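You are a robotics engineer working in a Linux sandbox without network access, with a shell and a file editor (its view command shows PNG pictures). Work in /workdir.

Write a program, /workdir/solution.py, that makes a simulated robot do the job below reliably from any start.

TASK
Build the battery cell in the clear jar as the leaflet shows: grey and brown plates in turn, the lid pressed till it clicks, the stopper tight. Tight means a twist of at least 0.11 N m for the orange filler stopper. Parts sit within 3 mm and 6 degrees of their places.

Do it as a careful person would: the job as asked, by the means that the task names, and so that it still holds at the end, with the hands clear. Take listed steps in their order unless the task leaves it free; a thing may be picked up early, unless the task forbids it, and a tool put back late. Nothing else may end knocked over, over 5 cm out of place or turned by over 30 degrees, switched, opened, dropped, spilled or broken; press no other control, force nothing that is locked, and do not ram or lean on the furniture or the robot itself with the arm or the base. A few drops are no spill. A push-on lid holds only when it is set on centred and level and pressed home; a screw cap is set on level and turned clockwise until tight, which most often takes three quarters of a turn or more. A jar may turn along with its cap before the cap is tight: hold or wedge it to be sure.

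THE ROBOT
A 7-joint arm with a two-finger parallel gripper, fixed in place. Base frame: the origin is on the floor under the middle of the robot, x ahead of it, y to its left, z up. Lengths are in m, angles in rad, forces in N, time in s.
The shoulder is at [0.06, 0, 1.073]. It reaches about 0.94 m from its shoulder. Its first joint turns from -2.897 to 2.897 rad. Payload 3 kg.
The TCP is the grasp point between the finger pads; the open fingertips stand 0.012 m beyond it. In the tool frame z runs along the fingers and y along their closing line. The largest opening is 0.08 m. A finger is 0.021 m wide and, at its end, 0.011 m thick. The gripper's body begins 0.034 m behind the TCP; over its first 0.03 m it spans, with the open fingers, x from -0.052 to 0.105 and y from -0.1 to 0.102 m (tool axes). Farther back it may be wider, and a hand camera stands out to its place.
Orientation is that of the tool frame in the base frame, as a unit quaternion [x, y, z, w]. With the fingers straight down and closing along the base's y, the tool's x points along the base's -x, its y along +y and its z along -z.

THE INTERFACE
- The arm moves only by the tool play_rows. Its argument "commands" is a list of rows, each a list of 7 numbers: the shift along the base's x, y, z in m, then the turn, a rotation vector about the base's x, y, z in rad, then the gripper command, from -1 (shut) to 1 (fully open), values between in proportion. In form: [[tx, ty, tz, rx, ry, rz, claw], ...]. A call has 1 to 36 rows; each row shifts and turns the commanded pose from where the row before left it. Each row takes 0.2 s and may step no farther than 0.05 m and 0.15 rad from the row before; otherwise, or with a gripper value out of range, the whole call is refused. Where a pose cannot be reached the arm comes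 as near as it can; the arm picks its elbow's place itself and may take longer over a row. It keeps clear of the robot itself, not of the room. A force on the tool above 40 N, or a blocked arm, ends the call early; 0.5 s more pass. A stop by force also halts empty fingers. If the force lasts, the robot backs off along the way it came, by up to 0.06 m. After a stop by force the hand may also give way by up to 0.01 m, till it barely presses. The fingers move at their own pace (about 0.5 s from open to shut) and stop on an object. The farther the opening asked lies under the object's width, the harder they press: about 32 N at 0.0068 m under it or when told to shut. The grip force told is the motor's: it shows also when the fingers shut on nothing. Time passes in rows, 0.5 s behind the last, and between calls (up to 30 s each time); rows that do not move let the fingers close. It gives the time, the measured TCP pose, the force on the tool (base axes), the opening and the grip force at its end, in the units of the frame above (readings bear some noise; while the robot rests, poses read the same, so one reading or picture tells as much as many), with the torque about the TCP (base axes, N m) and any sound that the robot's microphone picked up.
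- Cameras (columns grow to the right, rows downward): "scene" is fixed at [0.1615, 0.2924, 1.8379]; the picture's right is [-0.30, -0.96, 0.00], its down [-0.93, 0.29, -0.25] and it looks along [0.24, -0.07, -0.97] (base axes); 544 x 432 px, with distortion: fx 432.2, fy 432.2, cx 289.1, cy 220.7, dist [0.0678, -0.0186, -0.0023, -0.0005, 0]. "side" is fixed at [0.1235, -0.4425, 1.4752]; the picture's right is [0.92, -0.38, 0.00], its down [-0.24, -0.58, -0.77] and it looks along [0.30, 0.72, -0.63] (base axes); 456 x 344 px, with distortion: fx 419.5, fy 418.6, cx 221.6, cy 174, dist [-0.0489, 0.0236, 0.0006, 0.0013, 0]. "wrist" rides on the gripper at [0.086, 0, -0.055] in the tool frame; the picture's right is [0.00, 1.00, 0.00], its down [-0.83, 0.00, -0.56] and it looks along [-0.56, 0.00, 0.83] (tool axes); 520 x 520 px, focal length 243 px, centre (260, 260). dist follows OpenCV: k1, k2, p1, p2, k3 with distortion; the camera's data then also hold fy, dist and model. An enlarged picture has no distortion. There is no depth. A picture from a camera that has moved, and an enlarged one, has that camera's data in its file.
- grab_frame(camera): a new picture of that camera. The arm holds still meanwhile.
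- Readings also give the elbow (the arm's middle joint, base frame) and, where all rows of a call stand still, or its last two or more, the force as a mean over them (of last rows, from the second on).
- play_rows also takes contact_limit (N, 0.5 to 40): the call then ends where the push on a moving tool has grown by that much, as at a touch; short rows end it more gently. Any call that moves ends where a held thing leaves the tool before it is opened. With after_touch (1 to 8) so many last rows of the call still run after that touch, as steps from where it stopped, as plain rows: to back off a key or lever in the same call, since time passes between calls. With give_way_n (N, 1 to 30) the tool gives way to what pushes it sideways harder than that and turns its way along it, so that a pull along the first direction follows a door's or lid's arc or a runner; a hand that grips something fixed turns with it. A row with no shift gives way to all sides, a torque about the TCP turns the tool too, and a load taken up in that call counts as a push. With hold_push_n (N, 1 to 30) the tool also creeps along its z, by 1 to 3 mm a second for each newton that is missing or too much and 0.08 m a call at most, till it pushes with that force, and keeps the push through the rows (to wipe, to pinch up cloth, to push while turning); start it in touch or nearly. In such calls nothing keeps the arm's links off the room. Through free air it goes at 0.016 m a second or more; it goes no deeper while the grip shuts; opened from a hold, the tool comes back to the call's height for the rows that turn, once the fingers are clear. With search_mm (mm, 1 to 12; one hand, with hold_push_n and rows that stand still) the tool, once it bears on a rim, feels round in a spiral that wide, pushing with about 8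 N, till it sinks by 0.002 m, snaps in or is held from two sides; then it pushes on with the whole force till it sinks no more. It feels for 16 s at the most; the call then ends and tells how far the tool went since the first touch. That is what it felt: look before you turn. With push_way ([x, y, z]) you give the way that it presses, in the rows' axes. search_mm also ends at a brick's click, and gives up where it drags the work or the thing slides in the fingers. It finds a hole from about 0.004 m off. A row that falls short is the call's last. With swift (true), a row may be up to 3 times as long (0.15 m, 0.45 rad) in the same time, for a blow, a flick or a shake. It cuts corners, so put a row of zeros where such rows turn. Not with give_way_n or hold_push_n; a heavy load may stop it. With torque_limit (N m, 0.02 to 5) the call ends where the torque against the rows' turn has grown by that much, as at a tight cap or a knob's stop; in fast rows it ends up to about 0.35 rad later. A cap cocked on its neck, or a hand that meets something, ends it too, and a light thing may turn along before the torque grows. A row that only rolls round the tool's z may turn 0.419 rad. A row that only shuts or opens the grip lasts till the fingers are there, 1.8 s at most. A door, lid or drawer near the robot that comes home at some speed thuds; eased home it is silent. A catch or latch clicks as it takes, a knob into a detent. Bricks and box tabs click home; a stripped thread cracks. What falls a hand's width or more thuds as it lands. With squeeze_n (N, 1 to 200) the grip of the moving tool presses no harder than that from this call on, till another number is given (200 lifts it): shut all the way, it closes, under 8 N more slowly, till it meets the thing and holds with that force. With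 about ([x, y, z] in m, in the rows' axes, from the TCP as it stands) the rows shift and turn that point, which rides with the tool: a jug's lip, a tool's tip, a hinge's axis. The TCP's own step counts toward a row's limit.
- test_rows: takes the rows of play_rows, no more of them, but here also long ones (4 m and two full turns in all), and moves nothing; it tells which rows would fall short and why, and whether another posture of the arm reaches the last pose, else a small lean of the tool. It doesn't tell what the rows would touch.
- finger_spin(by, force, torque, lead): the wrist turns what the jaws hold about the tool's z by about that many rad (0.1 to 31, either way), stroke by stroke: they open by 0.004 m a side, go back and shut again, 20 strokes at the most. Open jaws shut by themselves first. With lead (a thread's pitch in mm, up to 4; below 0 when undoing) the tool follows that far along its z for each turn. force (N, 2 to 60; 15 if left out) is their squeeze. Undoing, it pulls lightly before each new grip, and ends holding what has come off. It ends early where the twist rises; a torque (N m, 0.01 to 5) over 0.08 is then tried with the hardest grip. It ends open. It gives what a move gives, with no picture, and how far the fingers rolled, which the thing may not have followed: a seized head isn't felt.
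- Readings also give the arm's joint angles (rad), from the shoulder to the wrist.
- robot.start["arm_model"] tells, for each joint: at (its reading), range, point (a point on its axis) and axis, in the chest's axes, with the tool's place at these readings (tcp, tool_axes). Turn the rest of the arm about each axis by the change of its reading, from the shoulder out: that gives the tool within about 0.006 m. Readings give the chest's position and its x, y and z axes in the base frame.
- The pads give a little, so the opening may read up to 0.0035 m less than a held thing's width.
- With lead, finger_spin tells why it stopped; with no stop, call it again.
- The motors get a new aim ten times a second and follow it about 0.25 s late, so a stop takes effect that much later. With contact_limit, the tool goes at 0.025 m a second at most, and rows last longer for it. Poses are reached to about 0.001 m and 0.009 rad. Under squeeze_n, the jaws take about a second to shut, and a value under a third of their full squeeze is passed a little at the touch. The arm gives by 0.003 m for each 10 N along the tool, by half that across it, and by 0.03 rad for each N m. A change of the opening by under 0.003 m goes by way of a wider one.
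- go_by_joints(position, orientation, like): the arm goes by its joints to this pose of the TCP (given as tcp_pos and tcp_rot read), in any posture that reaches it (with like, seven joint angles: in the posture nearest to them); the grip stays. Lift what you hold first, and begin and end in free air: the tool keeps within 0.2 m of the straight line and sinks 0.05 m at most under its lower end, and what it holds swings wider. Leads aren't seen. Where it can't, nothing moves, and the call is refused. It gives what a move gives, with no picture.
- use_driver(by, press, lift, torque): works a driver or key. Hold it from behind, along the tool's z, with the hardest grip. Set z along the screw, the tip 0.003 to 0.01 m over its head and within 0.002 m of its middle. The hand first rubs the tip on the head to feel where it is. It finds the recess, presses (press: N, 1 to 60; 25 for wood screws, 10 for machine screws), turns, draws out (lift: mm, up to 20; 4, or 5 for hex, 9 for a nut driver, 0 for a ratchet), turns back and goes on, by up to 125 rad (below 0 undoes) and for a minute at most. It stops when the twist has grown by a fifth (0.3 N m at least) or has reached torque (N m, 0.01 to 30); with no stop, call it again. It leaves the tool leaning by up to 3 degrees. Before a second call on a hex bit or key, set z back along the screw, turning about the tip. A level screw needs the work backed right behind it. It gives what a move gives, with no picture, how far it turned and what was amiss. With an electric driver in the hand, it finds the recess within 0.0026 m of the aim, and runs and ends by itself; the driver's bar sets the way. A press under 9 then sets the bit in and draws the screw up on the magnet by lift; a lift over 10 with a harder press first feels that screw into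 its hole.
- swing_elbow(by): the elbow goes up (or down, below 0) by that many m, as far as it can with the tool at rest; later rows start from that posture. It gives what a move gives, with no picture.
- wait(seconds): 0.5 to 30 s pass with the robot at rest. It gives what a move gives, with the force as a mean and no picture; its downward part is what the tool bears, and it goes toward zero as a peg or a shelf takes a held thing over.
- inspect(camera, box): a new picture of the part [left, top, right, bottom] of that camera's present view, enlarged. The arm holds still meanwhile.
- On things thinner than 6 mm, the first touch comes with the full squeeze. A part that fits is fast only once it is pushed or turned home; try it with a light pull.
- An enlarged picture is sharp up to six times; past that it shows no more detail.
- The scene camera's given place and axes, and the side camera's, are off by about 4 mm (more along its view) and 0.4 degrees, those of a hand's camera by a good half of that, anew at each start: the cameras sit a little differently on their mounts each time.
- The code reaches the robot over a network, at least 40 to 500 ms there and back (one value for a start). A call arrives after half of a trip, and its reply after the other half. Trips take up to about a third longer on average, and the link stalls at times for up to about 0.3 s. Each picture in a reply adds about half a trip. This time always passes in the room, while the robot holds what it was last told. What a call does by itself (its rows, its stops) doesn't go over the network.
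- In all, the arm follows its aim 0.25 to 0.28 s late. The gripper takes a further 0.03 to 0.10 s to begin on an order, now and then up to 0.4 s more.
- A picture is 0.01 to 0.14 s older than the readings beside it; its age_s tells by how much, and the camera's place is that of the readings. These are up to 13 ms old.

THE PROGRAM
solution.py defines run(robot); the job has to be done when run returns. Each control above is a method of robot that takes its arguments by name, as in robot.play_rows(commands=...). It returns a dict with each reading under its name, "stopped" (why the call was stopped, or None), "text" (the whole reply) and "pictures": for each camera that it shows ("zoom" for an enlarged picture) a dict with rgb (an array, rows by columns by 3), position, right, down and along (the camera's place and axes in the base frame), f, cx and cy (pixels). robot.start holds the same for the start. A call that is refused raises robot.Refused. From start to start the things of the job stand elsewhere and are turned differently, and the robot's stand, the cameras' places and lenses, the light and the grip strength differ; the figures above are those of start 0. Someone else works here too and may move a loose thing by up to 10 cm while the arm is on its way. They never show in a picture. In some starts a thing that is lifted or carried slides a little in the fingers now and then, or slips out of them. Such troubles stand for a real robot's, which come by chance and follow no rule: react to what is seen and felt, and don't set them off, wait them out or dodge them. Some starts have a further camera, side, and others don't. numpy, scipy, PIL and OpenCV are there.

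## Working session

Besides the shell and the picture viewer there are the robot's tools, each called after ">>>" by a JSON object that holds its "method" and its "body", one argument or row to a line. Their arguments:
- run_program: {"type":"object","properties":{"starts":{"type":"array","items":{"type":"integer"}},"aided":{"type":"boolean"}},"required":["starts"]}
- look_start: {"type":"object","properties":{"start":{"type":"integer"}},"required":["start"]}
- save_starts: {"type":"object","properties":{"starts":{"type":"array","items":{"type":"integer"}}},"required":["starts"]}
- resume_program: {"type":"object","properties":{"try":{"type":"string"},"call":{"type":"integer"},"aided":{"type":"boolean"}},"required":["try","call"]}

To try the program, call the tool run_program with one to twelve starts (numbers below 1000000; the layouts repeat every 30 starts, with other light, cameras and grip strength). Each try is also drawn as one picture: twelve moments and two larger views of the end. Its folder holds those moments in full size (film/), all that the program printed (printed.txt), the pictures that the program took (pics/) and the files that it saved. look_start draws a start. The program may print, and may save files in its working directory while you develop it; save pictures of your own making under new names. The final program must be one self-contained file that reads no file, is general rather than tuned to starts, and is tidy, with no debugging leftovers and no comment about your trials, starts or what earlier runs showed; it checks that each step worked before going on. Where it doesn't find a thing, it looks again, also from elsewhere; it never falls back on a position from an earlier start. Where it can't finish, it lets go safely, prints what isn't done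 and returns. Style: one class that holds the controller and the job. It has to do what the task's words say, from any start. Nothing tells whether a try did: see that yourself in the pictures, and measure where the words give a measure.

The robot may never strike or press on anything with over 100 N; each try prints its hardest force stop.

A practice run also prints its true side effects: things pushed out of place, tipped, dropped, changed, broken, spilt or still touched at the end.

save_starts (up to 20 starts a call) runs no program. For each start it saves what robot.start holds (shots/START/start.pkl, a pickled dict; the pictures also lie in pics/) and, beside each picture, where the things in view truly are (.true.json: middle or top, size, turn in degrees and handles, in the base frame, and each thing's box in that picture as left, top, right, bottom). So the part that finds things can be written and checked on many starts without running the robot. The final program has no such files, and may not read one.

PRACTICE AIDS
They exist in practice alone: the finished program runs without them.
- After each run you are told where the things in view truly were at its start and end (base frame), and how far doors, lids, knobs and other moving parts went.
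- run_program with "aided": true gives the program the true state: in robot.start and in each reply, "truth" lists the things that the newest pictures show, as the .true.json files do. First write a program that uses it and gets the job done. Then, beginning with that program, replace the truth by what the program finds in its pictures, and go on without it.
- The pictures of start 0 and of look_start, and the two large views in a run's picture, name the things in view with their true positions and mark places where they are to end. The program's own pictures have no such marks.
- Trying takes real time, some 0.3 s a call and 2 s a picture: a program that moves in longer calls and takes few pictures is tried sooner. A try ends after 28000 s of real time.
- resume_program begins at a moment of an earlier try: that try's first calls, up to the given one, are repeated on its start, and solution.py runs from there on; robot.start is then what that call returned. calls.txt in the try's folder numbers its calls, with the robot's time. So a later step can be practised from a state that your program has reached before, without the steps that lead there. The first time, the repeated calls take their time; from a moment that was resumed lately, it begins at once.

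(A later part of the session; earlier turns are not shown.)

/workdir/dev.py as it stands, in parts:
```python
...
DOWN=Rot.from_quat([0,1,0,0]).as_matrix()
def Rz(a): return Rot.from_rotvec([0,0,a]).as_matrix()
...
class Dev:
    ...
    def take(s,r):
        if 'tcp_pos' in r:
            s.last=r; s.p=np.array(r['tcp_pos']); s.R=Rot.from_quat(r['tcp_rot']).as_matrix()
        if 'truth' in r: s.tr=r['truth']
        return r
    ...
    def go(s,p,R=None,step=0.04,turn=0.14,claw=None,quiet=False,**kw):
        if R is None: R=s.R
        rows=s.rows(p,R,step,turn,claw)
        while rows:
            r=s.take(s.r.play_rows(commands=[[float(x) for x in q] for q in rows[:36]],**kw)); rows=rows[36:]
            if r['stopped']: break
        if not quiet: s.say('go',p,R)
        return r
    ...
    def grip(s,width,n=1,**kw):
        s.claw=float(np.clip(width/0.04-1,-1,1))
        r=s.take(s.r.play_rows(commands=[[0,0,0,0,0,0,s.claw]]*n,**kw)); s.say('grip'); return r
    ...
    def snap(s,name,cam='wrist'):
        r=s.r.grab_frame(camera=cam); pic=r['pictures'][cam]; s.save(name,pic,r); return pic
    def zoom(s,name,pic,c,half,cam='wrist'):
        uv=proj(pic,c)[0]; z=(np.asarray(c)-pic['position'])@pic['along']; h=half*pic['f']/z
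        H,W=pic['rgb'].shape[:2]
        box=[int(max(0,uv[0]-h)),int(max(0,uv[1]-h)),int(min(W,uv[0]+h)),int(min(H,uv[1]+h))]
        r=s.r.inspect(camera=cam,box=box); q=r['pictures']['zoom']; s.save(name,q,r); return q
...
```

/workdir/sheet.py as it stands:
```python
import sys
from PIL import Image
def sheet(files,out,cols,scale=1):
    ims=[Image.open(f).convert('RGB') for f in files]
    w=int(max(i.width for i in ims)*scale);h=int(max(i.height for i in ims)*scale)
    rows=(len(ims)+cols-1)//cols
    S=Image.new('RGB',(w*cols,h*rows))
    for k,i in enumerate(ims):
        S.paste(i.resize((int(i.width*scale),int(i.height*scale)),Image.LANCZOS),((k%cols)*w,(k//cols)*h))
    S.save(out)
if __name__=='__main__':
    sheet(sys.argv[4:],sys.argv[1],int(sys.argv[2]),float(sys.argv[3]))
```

View /tmp/a.png

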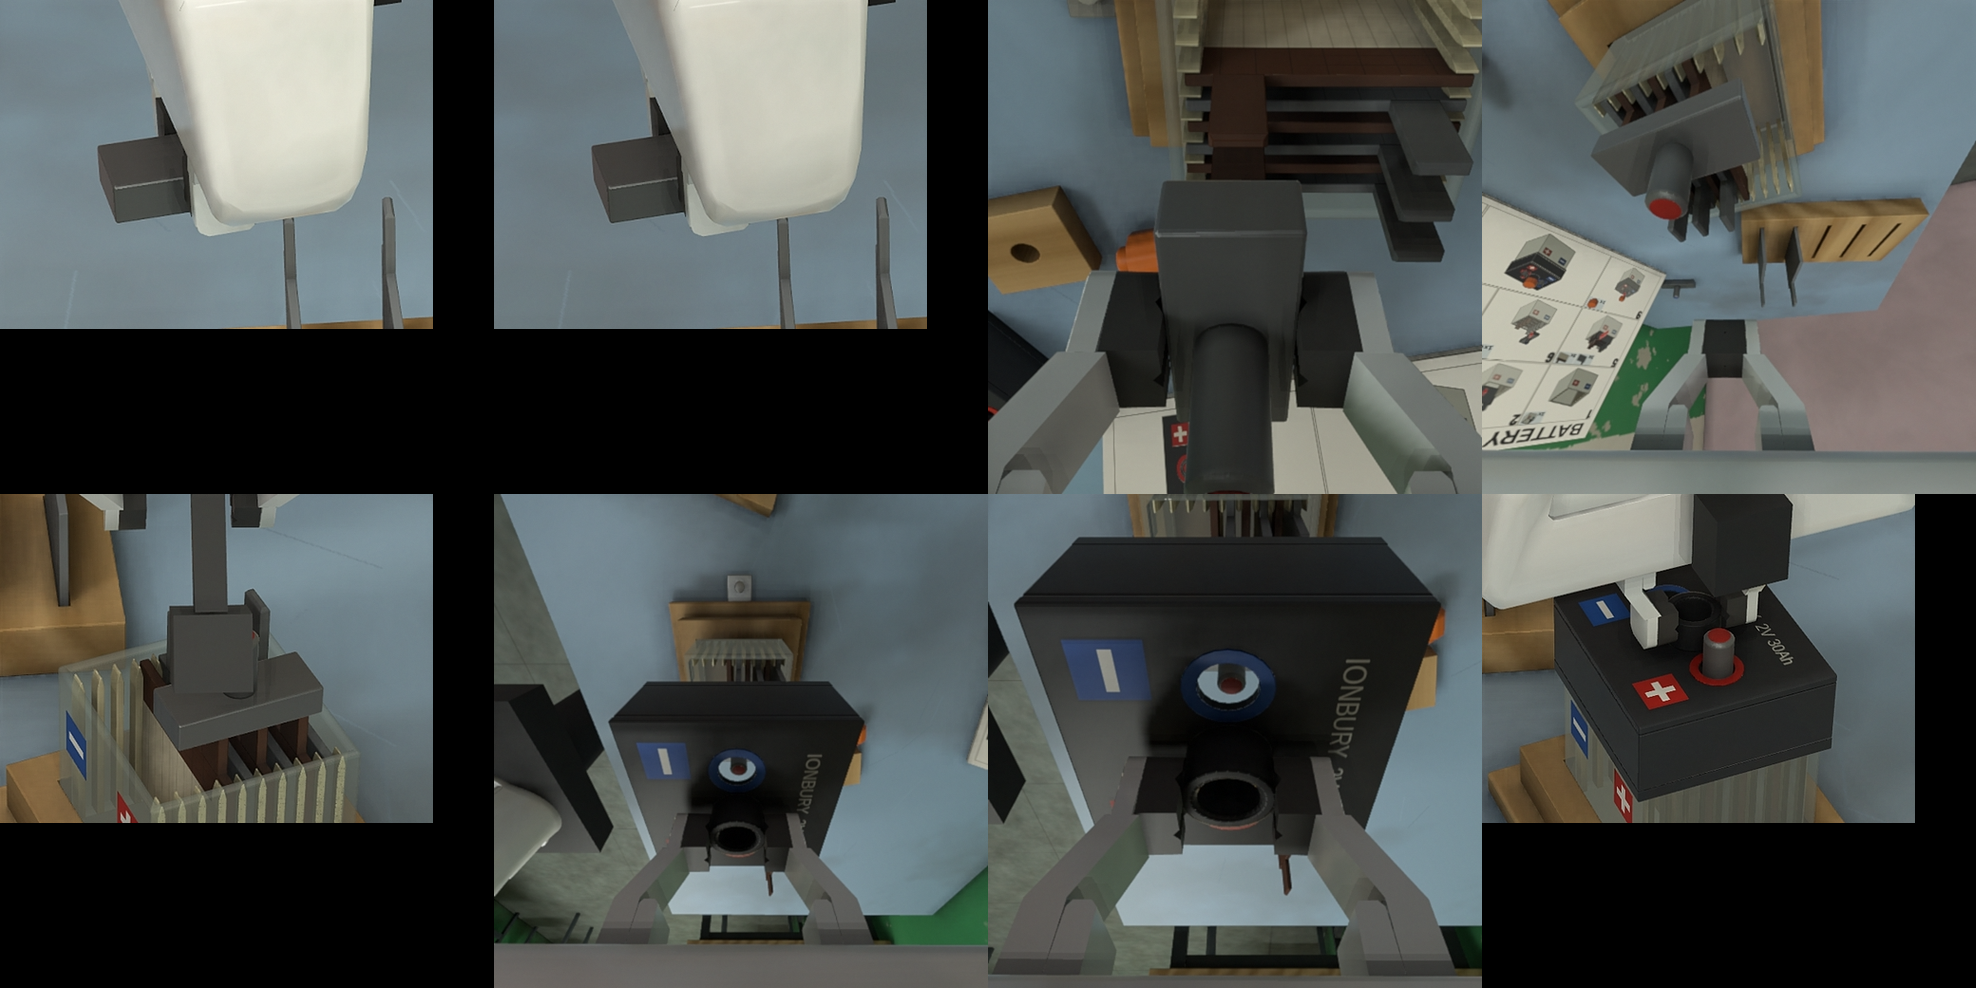

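```bash
cd /workdir; python3 - <<'E'
from dev import *
np.set_printoptions(precision=2,suppress=True,linewidth=160)
for s in range(0,20,3):
    d=pickle.load(open(f'shots/{s}/start.pkl','rb')); p=d['pictures']['wrist']; R=Rot.from_quat(d['tcp_rot']).as_matrix(); Rc=np.c_[p['right'],p['down'],p['along']]
    print(s,R.T@(p['position']-d['tcp_pos'])*1000,np.degrees(Rot.from_matrix(R.T@Rc).as_euler('zyx')),p['f'],p['cx'],d['joint angles'],d['arm_model']['range'][6])
E
cat > solution.py <<'E'
import sys; sys.path.insert(0,'/workdir')
from dev import *
np.set_printoptions(precision=2,suppress=True,linewidth=160)
def run(robot):
    d=Dev(robot)
    sd=robot.start['pictures']['side']; print(sd['position'])
    J=np.array([0.46,0.15,0]); RJ=Rz(-np.pi/2)
    def tr(n):
        t=robot.grab_frame(camera='wrist')['truth']; t=t['things'] if isinstance(t,dict) else t
        L=[x for x in t if n in x['name']]
        print('TRUTH',[{k:v for k,v in x.items() if k not in('box','size')} for x in L]); return L[0] if L else None
    def show(name,off,half):
        p0,R0=d.p,d.R
        P=np.array([0.45,0.05,1.1]); z=sd['position']-P; z[2]=0; z/=np.linalg.norm(z); ax=np.cross([0,0,-1],z)
        d.go(P,R0); d.go(P,Rot.from_rotvec(ax*1.7).as_matrix()@R0); d.zoom(name,sd,d.p+d.R[:,2]*off,half,'side')
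        d.go(P,R0); d.go(p0,R0)
    p=np.array([0.528,-0.215,0.7535]); R=Rz(np.radians(38-90))@DOWN
    d.go([*p[:2],1.0],R,claw=0.1,quiet=True); d.go(p+[0,0,0.1],R); t=tr('short'); p[:2]=t['centre'][:2]; R=Rz(np.radians(t['yaw']-90))@DOWN
    d.go(p+[0,0,0.02],R); d.go(p,R,contact_limit=3,step=0.003)
    d.grip(0); d.go([*p[:2],1.0],R); show('short',0.01,0.04); d.go(p+[0,0,0.02],R); d.go(p,R,contact_limit=3,step=0.002); d.grip(0.04); d.go([*p[:2],1.0],R)
    p=np.array([0.607,0.219,0.781+0.0135]); R=Rz(np.radians(83))@DOWN
    d.go([*p[:2],1.0],R,claw=0.1); d.go(p+[0,0,0.1],R); t=tr('lid'); p[:2]=t['centre'][:2]; R=Rz(np.radians(t['yaw']))@DOWN
    d.go(p+[0,0,0.02],R); d.go(p,R,contact_limit=3,step=0.003)
    d.grip(0); d.go([*p[:2],1.0],R); d.go([0.5,0.1,1.0],DOWN); R=Rz(np.radians(-90))@DOWN; d.go([0.5,0.1,1.0],R)
    show('lid',0.03,0.065)
    d.go(J+[0,0,0.92],R); d.go(J+[0,0,0.892],R,contact_limit=3,step=0.003)
    for i in range(14):
        r=d.go(J+[0,0,0.891-0.001*i],R)
        if 'heard' in r: break
    d.grip(0.04); d.go(J+[0,0,1.0],R); tr('lid')
    p=np.array([0.705,-0.05,0.763]); R=DOWN
    d.go([0.65,-0.05,0.95],R,claw=0.3); d.go([0.69,-0.05,0.87],R); pic=d.snap('st_w'); d.zoom('st',pic,[0.705,-0.05,0.754],0.025); d.zoom('st_side',sd,[0.705,-0.05,0.754],0.03,'side')
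    t=tr('stopper'); p[:2]=t['centre'][:2]
    d.go(p+[0,0,0.03],R); d.go(p,R,contact_limit=3,step=0.003); d.grip(0); d.go(p+[0,0,0.2],R); show('stop',0.0,0.03)
    d.go(J+[0,0,0.93],R); pic=d.snap('sth_w'); d.zoom('sth',pic,d.p+[0,0,-0.01],0.04)
    d.go(J+[0,0,0.908],R); d.go(J+[0,0,0.885],R,contact_limit=3,step=0.001); tr('stopper')
    for i in range(3):
        r=d.take(robot.finger_spin(by=3.0,force=20,torque=0.14,lead=3)); print(r['text']); tr('stopper')
    d.go(J+[0,0,0.96]); d.zoom('end',sd,J+[0,0,0.87],0.06,'side')
E
```

```text
0 [ 85.9   0.3 -54.1] [ 89.91 -34.21  -0.02] 243.4 260.0 [1.203, -0.567, 0.003, 2.611, 0.002, 1.096, 1.204] [-3.64774, 2.07694]
3 [ 85.8   0.5 -53.7] [ 90.02 -34.25   0.05] 243.4 260.0 [0.894, -0.017, 0.007, 2.239, 0.0, 0.922, 0.899] [-3.64774, 2.07694]
6 [ 86.1   0.  -54.3] [ 90.03 -34.36   0.01] 243.4 260.0 [1.663, 0.031, -0.005, 2.0, 0.0, 1.112, 1.656] [-3.64774, 2.07694]
9 [ 85.1  -0.6 -53.5] [ 90.03 -34.3    0.  ] 243.4 260.0 [0.499, -0.36, 0.021, 2.417, 0.009, 1.084, 0.515] [-3.64774, 2.07694]
12 [ 86.   -0.5 -53.9] [ 89.99 -34.25  -0.01] 243.4 260.0 [1.176, -0.393, -0.23, 2.377, -0.096, 1.148, 1.002] [-3.64774, 2.07694]
15 [ 86.2  -0.4 -54.2] [ 90.   -34.32   0.01] 243.4 260.0 [1.058, -0.305, 0.737, 2.244, 0.225, 1.138, 1.674] [-3.64774, 2.07694]
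18 [ 85.3   0.  -54.1] [ 89.99 -34.28   0.03] 243.4 260.0 [0.991, -0.213, 0.737, 2.225, 0.162, 1.082, 1.639] [-3.64774, 2.07694]
```

>>> {"method": "run_program", "body": {
  "starts": [2],
  "aided": true
}}

```text
start 2: the program ran to its end; ended at 136 s after 78 calls; force stops 0; side effects: none; picture: runs/007_start2/film.png
truly, at the start (base frame, m): grey negative plate middle [0.447, 0.362, 0.794], turned -66.0 degrees; grey negative plate middle [0.484, 0.378, 0.794], turned -66.0 degrees; grey negative plate middle [0.52, 0.395, 0.794], turned -66.0 degrees; grey negative plate middle [0.557, 0.411, 0.794], turned -66.0 degrees; grey negative plate middle [0.593, 0.427, 0.794], turned -66.0 degrees; long post strap middle [0.322, 0.304, 0.758], turned 81.0 degrees; brown positive plate middle [0.399, -0.014, 0.794], turned -112.0 degrees; brown positive plate middle [0.436, -0.029, 0.794], turned -112.0 degrees; brown positive plate middle [0.474, -0.044, 0.794], turned -112.0 degrees; brown positive plate middle [0.511, -0.058, 0.794], turned -112.0 degrees; short post strap middle [0.528, -0.215, 0.758], turned 38.0 degrees; black cell lid middle [0.607, 0.219, 0.767], turned 83.0 degrees; orange filler stopper middle [0.705, -0.05, 0.754], turned -1.0 degrees; grey plate board middle [0.52, 0.395, 0.753], turned -66.0 degrees; clear cell jar middle [0.46, 0.15, 0.792], turned -90.0 degrees
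truly, at the end (base frame, m): grey negative plate middle [0.447, 0.362, 0.794], turned -66.0 degrees; grey negative plate middle [0.484, 0.378, 0.794], turned -66.0 degrees; grey negative plate middle [0.52, 0.395, 0.794], turned -66.0 degrees; grey negative plate middle [0.557, 0.411, 0.794], turned -66.0 degrees; grey negative plate middle [0.593, 0.427, 0.794], turned -66.0 degrees; long post strap middle [0.322, 0.304, 0.758], turned 81.0 degrees; brown positive plate middle [0.399, -0.014, 0.794], turned -112.0 degrees; brown positive plate middle [0.436, -0.029, 0.794], turned -112.0 degrees; brown positive plate middle [0.474, -0.044, 0.794], turned -112.0 degrees; brown positive plate middle [0.511, -0.058, 0.794], turned -112.0 degrees; short post strap middle [0.529, -0.216, 0.758], turned 38.0 degrees; black cell lid middle [0.671, 0.202, 0.767], turned 81.0 degrees; orange filler stopper middle [0.45, 0.159, 0.775], turned -125.0 degrees; clear cell jar middle [0.46, 0.15, 0.792], turned -90.0 degrees; vent rest middle [0.605, 0.07, 0.748], turned -90.0 degrees; brown plate board middle [0.455, -0.036, 0.753], turned -112.0 degrees
6, -0.2] T=[0.02, 0.01, -0.01] w=0.0282 ff=23.6 stop=None {"joints allow a turn about the tool's z of": [1.571, -4.014]}
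go t=111.0 p=[0.4601, 0.1501, 0.885] err [0.1 0.1 0. ] [0.   0.   0.11] F=[-0.4, -0.1, 0.1] T=[0.01, 0.02, -0.02] w=0.0282 ff=24.0 stop=None {"joints allow a turn about the tool's z of": [1.571, -3.84]}
TRUTH [{'name': 'orange filler stopper', 'centre': [0.46, 0.15, 0.875], 'yaw': -1.0, 'tilt': 0, 'foot_top_z': [0.861, 0.89]}]
time: 129.5
tcp_pos: [0.4602, 0.1499, 0.8815]
tcp_rot: [-0.497, 0.868, 0.002, 0.001]
force: [-0.3, -0.6, -0.2]
mean force: [0.01, 0.13, -0.05]
wrist_torque: [-0.03, -0.03, 0.01]
width: 0.0
finger_force: 18.9
joint angles: [0.763, 0.01, -0.403, 2.642, 0.016, 0.489, -0.695]
elbow: [0.138, 0.0297, 1.3877]
chest position: [0.0002, -0.0001, 1.0731]
chest axes: [[1.0, 0.0, 0.0], [0.0, 1.0, 0.0], [0.0, 0.0, 1.0]]
heard: thud
fingers rolled: 1.047
strokes: 1
stopped: the grip shut on nothing
TRUTH [{'name': 'orange filler stopper', 'centre': [0.45, 0.159, 0.775], 'yaw': -125.0, 'tilt': 90, 'foot_top_z': [0.756, 0.794]}]
time: 131.9
tcp_pos: [0.4602, 0.1499, 0.8814]
tcp_rot: [-0.497, 0.868, 0.002, 0.001]
force: [-0.1, 1.0, -0.1]
mean force: [0.03, 0.05, -0.21]
wrist_torque: [0.0, -0.04, 0.01]
width: 0.0
finger_force: 18.9
joint angles: [0.763, 0.01, -0.403, 2.642, 0.016, 0.489, -0.695]
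elbow: [0.138, 0.0297, 1.3877]
chest position: [0.0002, -0.0001, 1.0731]
chest axes: [[1.0, 0.0, 0.0], [0.0, 1.0, 0.0], [0.0, 0.0, 1.0]]
fingers rolled: 0.0
strokes: 0
stopped: the jaws are shut, and hold nothing
TRUTH [{'name': 'orange filler stopper', 'centre': [0.45, 0.159, 0.775], 'yaw': -125.0, 'tilt': 90, 'foot_top_z': [0.756, 0.794]}]
time: 134.2
tcp_pos: [0.4602, 0.1499, 0.8814]
tcp_rot: [-0.497, 0.868, 0.002, 0.001]
force: [0.0, 0.2, 0.9]
mean force: [-0.06, 0.08, -0.12]
wrist_torque: [0.01, -0.01, 0.01]
width: 0.0
finger_force: 18.8
joint angles: [0.763, 0.01, -0.403, 2.642, 0.016, 0.489, -0.695]
elbow: [0.138, 0.0297, 1.3877]
chest position: [0.0002, -0.0001, 1.0731]
chest axes: [[1.0, 0.0, 0.0], [0.0, 1.0, 0.0], [0.0, 0.0, 1.0]]
fingers rolled: 0.0
strokes: 0
stopped: the jaws are shut, and hold nothing
TRUTH [{'name': 'orange filler stopper', 'centre': [0.45, 0.159, 0.775], 'yaw': -125.0, 'tilt': 90, 'foot_top_z': [0.756, 0.794]}]
go t=135.5 p=[0.46, 0.1517, 0.9605] err [0.  1.7 0.5] [-0.04 -0.16 -0.  ] F=[-0.2, -0.8, 0.2] T=[0.06, 0.0, -0.02] w=0.0 ff=18.4 stop=None {"joints allow a turn about the tool's z of": [2.793, -3.665]}
```

```bash
cd /workdir; cat > lg <<'E'
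#!/bin/bash
sed 's/{"joints allow[^]]*]//; s/; the commanded pose.*//; s/, "joints allow[^]]*]//; s/the force on the tool//; s/ stop=None//; s/ T=\[[^]]*\]//; s/err \(\[[^]]*\]\) \[[^]]*\]/e\1/' $1 | cut -c1-${2:-200}
E
chmod +x lg; ./lg runs/007_start2/printed.txt | sed -n '12,26p' | cut -c1-220; cd runs/007_start2; python3 ../../sheet.py /tmp/a.png 3 1 short.png lid.png stop.png st.png st_side.png sth.png
```

```text
go t=25.8 p=[0.5272, -0.2138, 0.774] e[-0.8  1.2  0.5] F=[0.7, -0.4, -2.0] w=0.023 ff=23.8 }
go t=28.6 p=[0.529, -0.216, 0.7535] e[ 1. -1.  0.] F=[0.0, 0.1, 1.5] w=0.023 ff=24.0 }
grip t=29.7 p=[0.5289, -0.2161, 0.7535]  F=[0.3, 1.1, 0.3] w=0.04 ff=0.1 {'mean force': [0.09, 0.21, 0.05]}
go t=31.7 p=[0.5295, -0.2136, 0.9996] e[ 1.5  1.4 -0.4] F=[-0.5, 1.2, -0.6] w=0.04 ff=0.0 }
go t=35.8 p=[0.6074, 0.2185, 1.0002] e[ 0.4 -0.5  0.2] F=[-0.2, 0.7, 0.0] w=0.0438 ff=0.0 }
go t=37.0 p=[0.608, 0.2188, 0.8952] e[ 1.  -0.2  0.7] F=[0.5, 0.0, 0.4] w=0.0438 ff=0.0 }
TRUTH [{'name': 'black cell lid', 'centre': [0.607, 0.219, 0.767], 'yaw': 83.0, 'tilt': 0, 'foot_top_z': [0.74, 0.795]}]
go t=38.5 p=[0.607, 0.2201, 0.8131] e[ 0.   1.1 -1.4] F=[0.3, 0.6, 0.6] w=0.0438 ff=0.0 }
go t=40.5 p=[0.6062, 0.217, 0.7946] e[-0.8 -2.   0.1] F=[-0.3, 0.5, -0.1] w=0.0438 ff=0.0 }
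grip t=42.1 p=[0.6062, 0.2171, 0.7946]  F=[-0.7, -0.3, -1.5] w=0.0227 ff=24.0 {'mean force': [-0.02, -0.01, 0.06]}
go t=44.1 p=[0.6058, 0.2188, 0.999] e[-1.2 -0.2 -1. ] F=[0.2, 0.8, 0.4] w=0.0 ff=17.1 , 'heard': 'thud'}
go t=45.1 p=[0.6003, 0.2116, 0.9996] e[100.3 111.6  -0.4] F=[0.1, -0.7, 1.9] w=0.0 ff=17.7 stop=stopped in row 2: the held thing left the tool
go t=50.0 p=[0.4988, 0.1022, 0.9978] e[-1.2  2.2 -2.2] F=[0.4, -0.2, 0.2] w=0.0 ff=17.5 }
go t=51.5 p=[0.4488, 0.0502, 1.101] e[-1.2  0.2  1. ] F=[0.1, 0.5, -0.4] w=0.0 ff=17.9 }
go t=54.7 p=[0.4524, 0.0498, 1.1] e[ 2.4 -0.2  0. ] F=[0.3, -0.2, -0.6] w=0.0 ff=17.0 }
```

View /tmp/a.png

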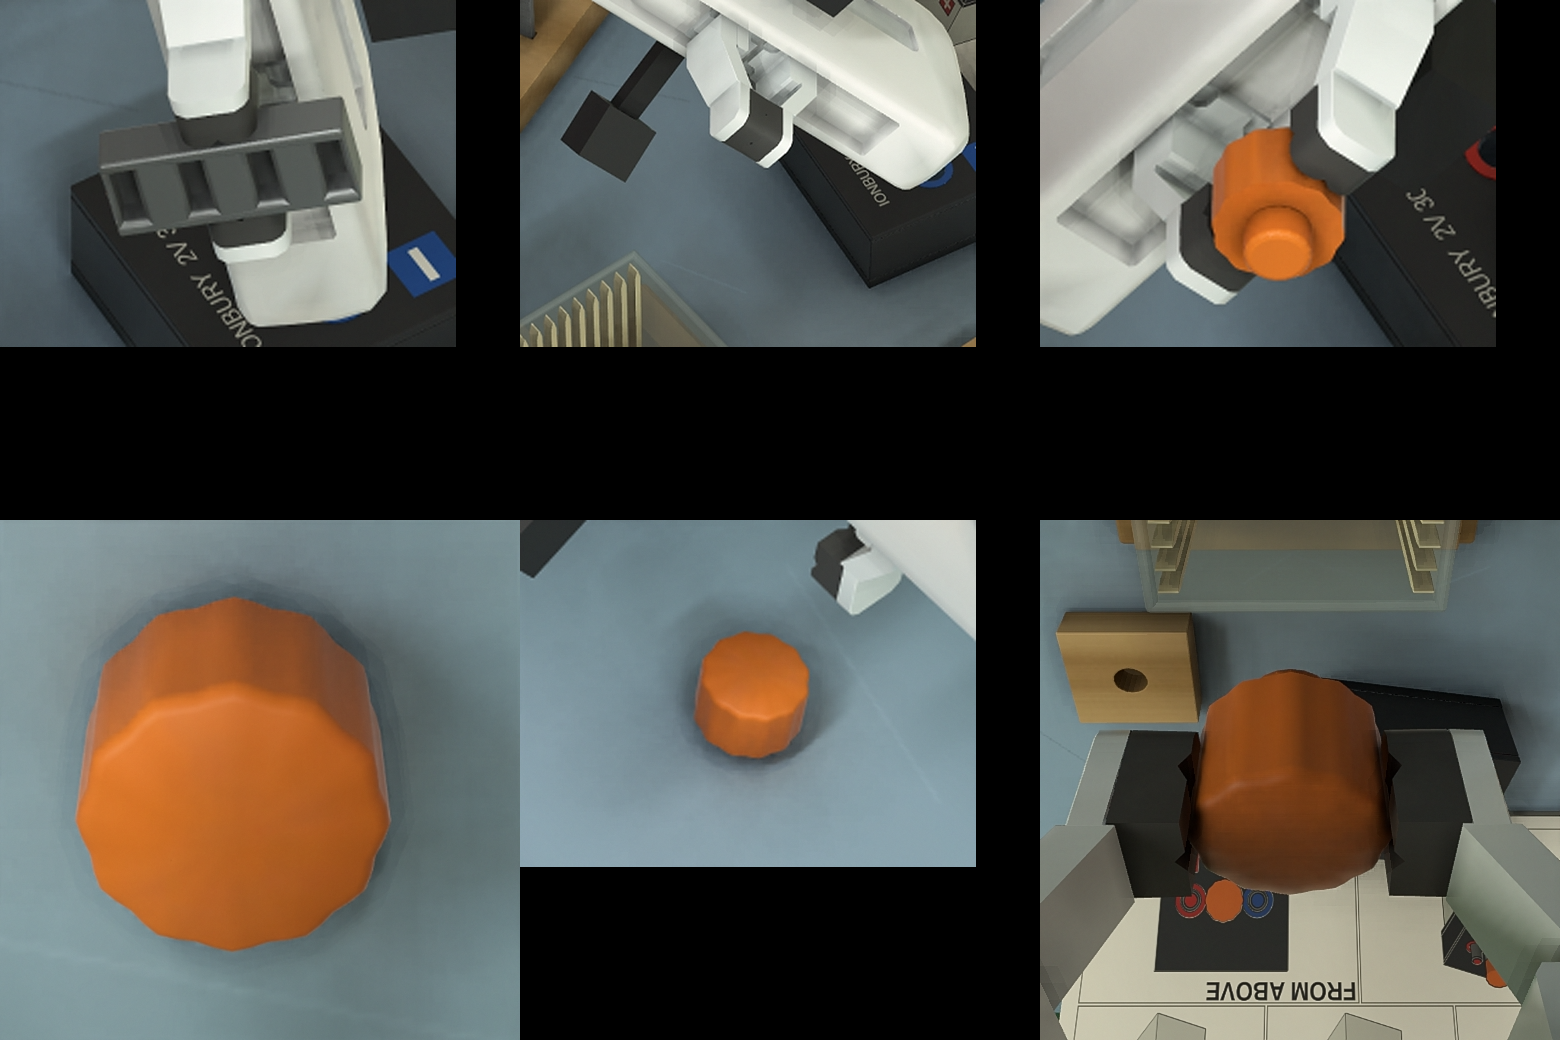

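```bash
cd /workdir; cat > solution.py <<'E'
import sys; sys.path.insert(0,'/workdir')
from dev import *
np.set_printoptions(precision=2,suppress=True,linewidth=160)
def run(robot):
    d=Dev(robot)
    def things(t): return t['things'] if isinstance(t,dict) else t
    def tr(n,cam='wrist'):
        L=[x for x in things(robot.grab_frame(camera=cam)['truth']) if n in x['name']]
        print('TRUTH',[(x['centre'],x['yaw'],x['tilt']) for x in L]); return L[0] if L else None
    T=things(robot.start['truth']); t=[x for x in T if 'lid' in x['name']][0]
    def Rof(t):
        az=np.arctan2(t['centre'][1],t['centre'][0]-.06); y=np.radians(t['yaw']); y=az+(y-az+np.pi/2)%np.pi-np.pi/2
        return Rz(y)@DOWN
    d.go([*t['centre'][:2],1.0],Rof(t),claw=0.1,quiet=True)
    if robot.start['tcp_pos'][0]==0.3254:
        p0=d.p.copy(); off=np.zeros(3); rng=np.random.default_rng(0)
        for i in range(24):
            n=rng.uniform(-0.02,0.02,3) if i%2==0 else np.zeros(3)
            d.take(robot.play_rows(commands=[[*map(float,n-off),0,0,0,0.1]] if np.linalg.norm(n-off)<0.05 else [[*map(float,(n-off)/2),0,0,0,0.1]]*2)); off=n
            a=d.p.copy(); d.take(robot.wait(seconds=0.5)); print('acc',(a-p0-off)*1000,(d.p-p0-off)*1000,d.last['tcp_rot'])
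    for step in (0.01,0.04,0.02,0.04):
        d.go([*t['centre'][:2],0.9],Rof(t),claw=0.1,quiet=True); t=tr('lid')
        if not t or t['tilt']>5: return
        p=np.r_[t['centre'][:2],0.7945]; R=Rof(t)
        d.go(p+[0,0,0.02],R,quiet=True); d.go(p,R,contact_limit=3,step=0.003,quiet=True); d.grip(0)
        for h in (0.05,0.1,0.15,0.2):
            d.go(p+[0,0,h],R,step=step); u=tr('lid')
            if d.last['width']<0.01: break
        if d.last['width']>0.01:
            d.go(p+[-0.1,0,0.2],R,step=step); tr('lid'); d.go(p+[0,0,0.2],R,step=step); tr('lid')
            d.go(p+[0,0,0.02],R,step=step); d.go(p,R,contact_limit=3,step=0.002,quiet=True)
        d.grip(0.044); d.go([*p[:2],0.95],quiet=True); t=tr('lid') or t
E
```

```text
(no output)
```

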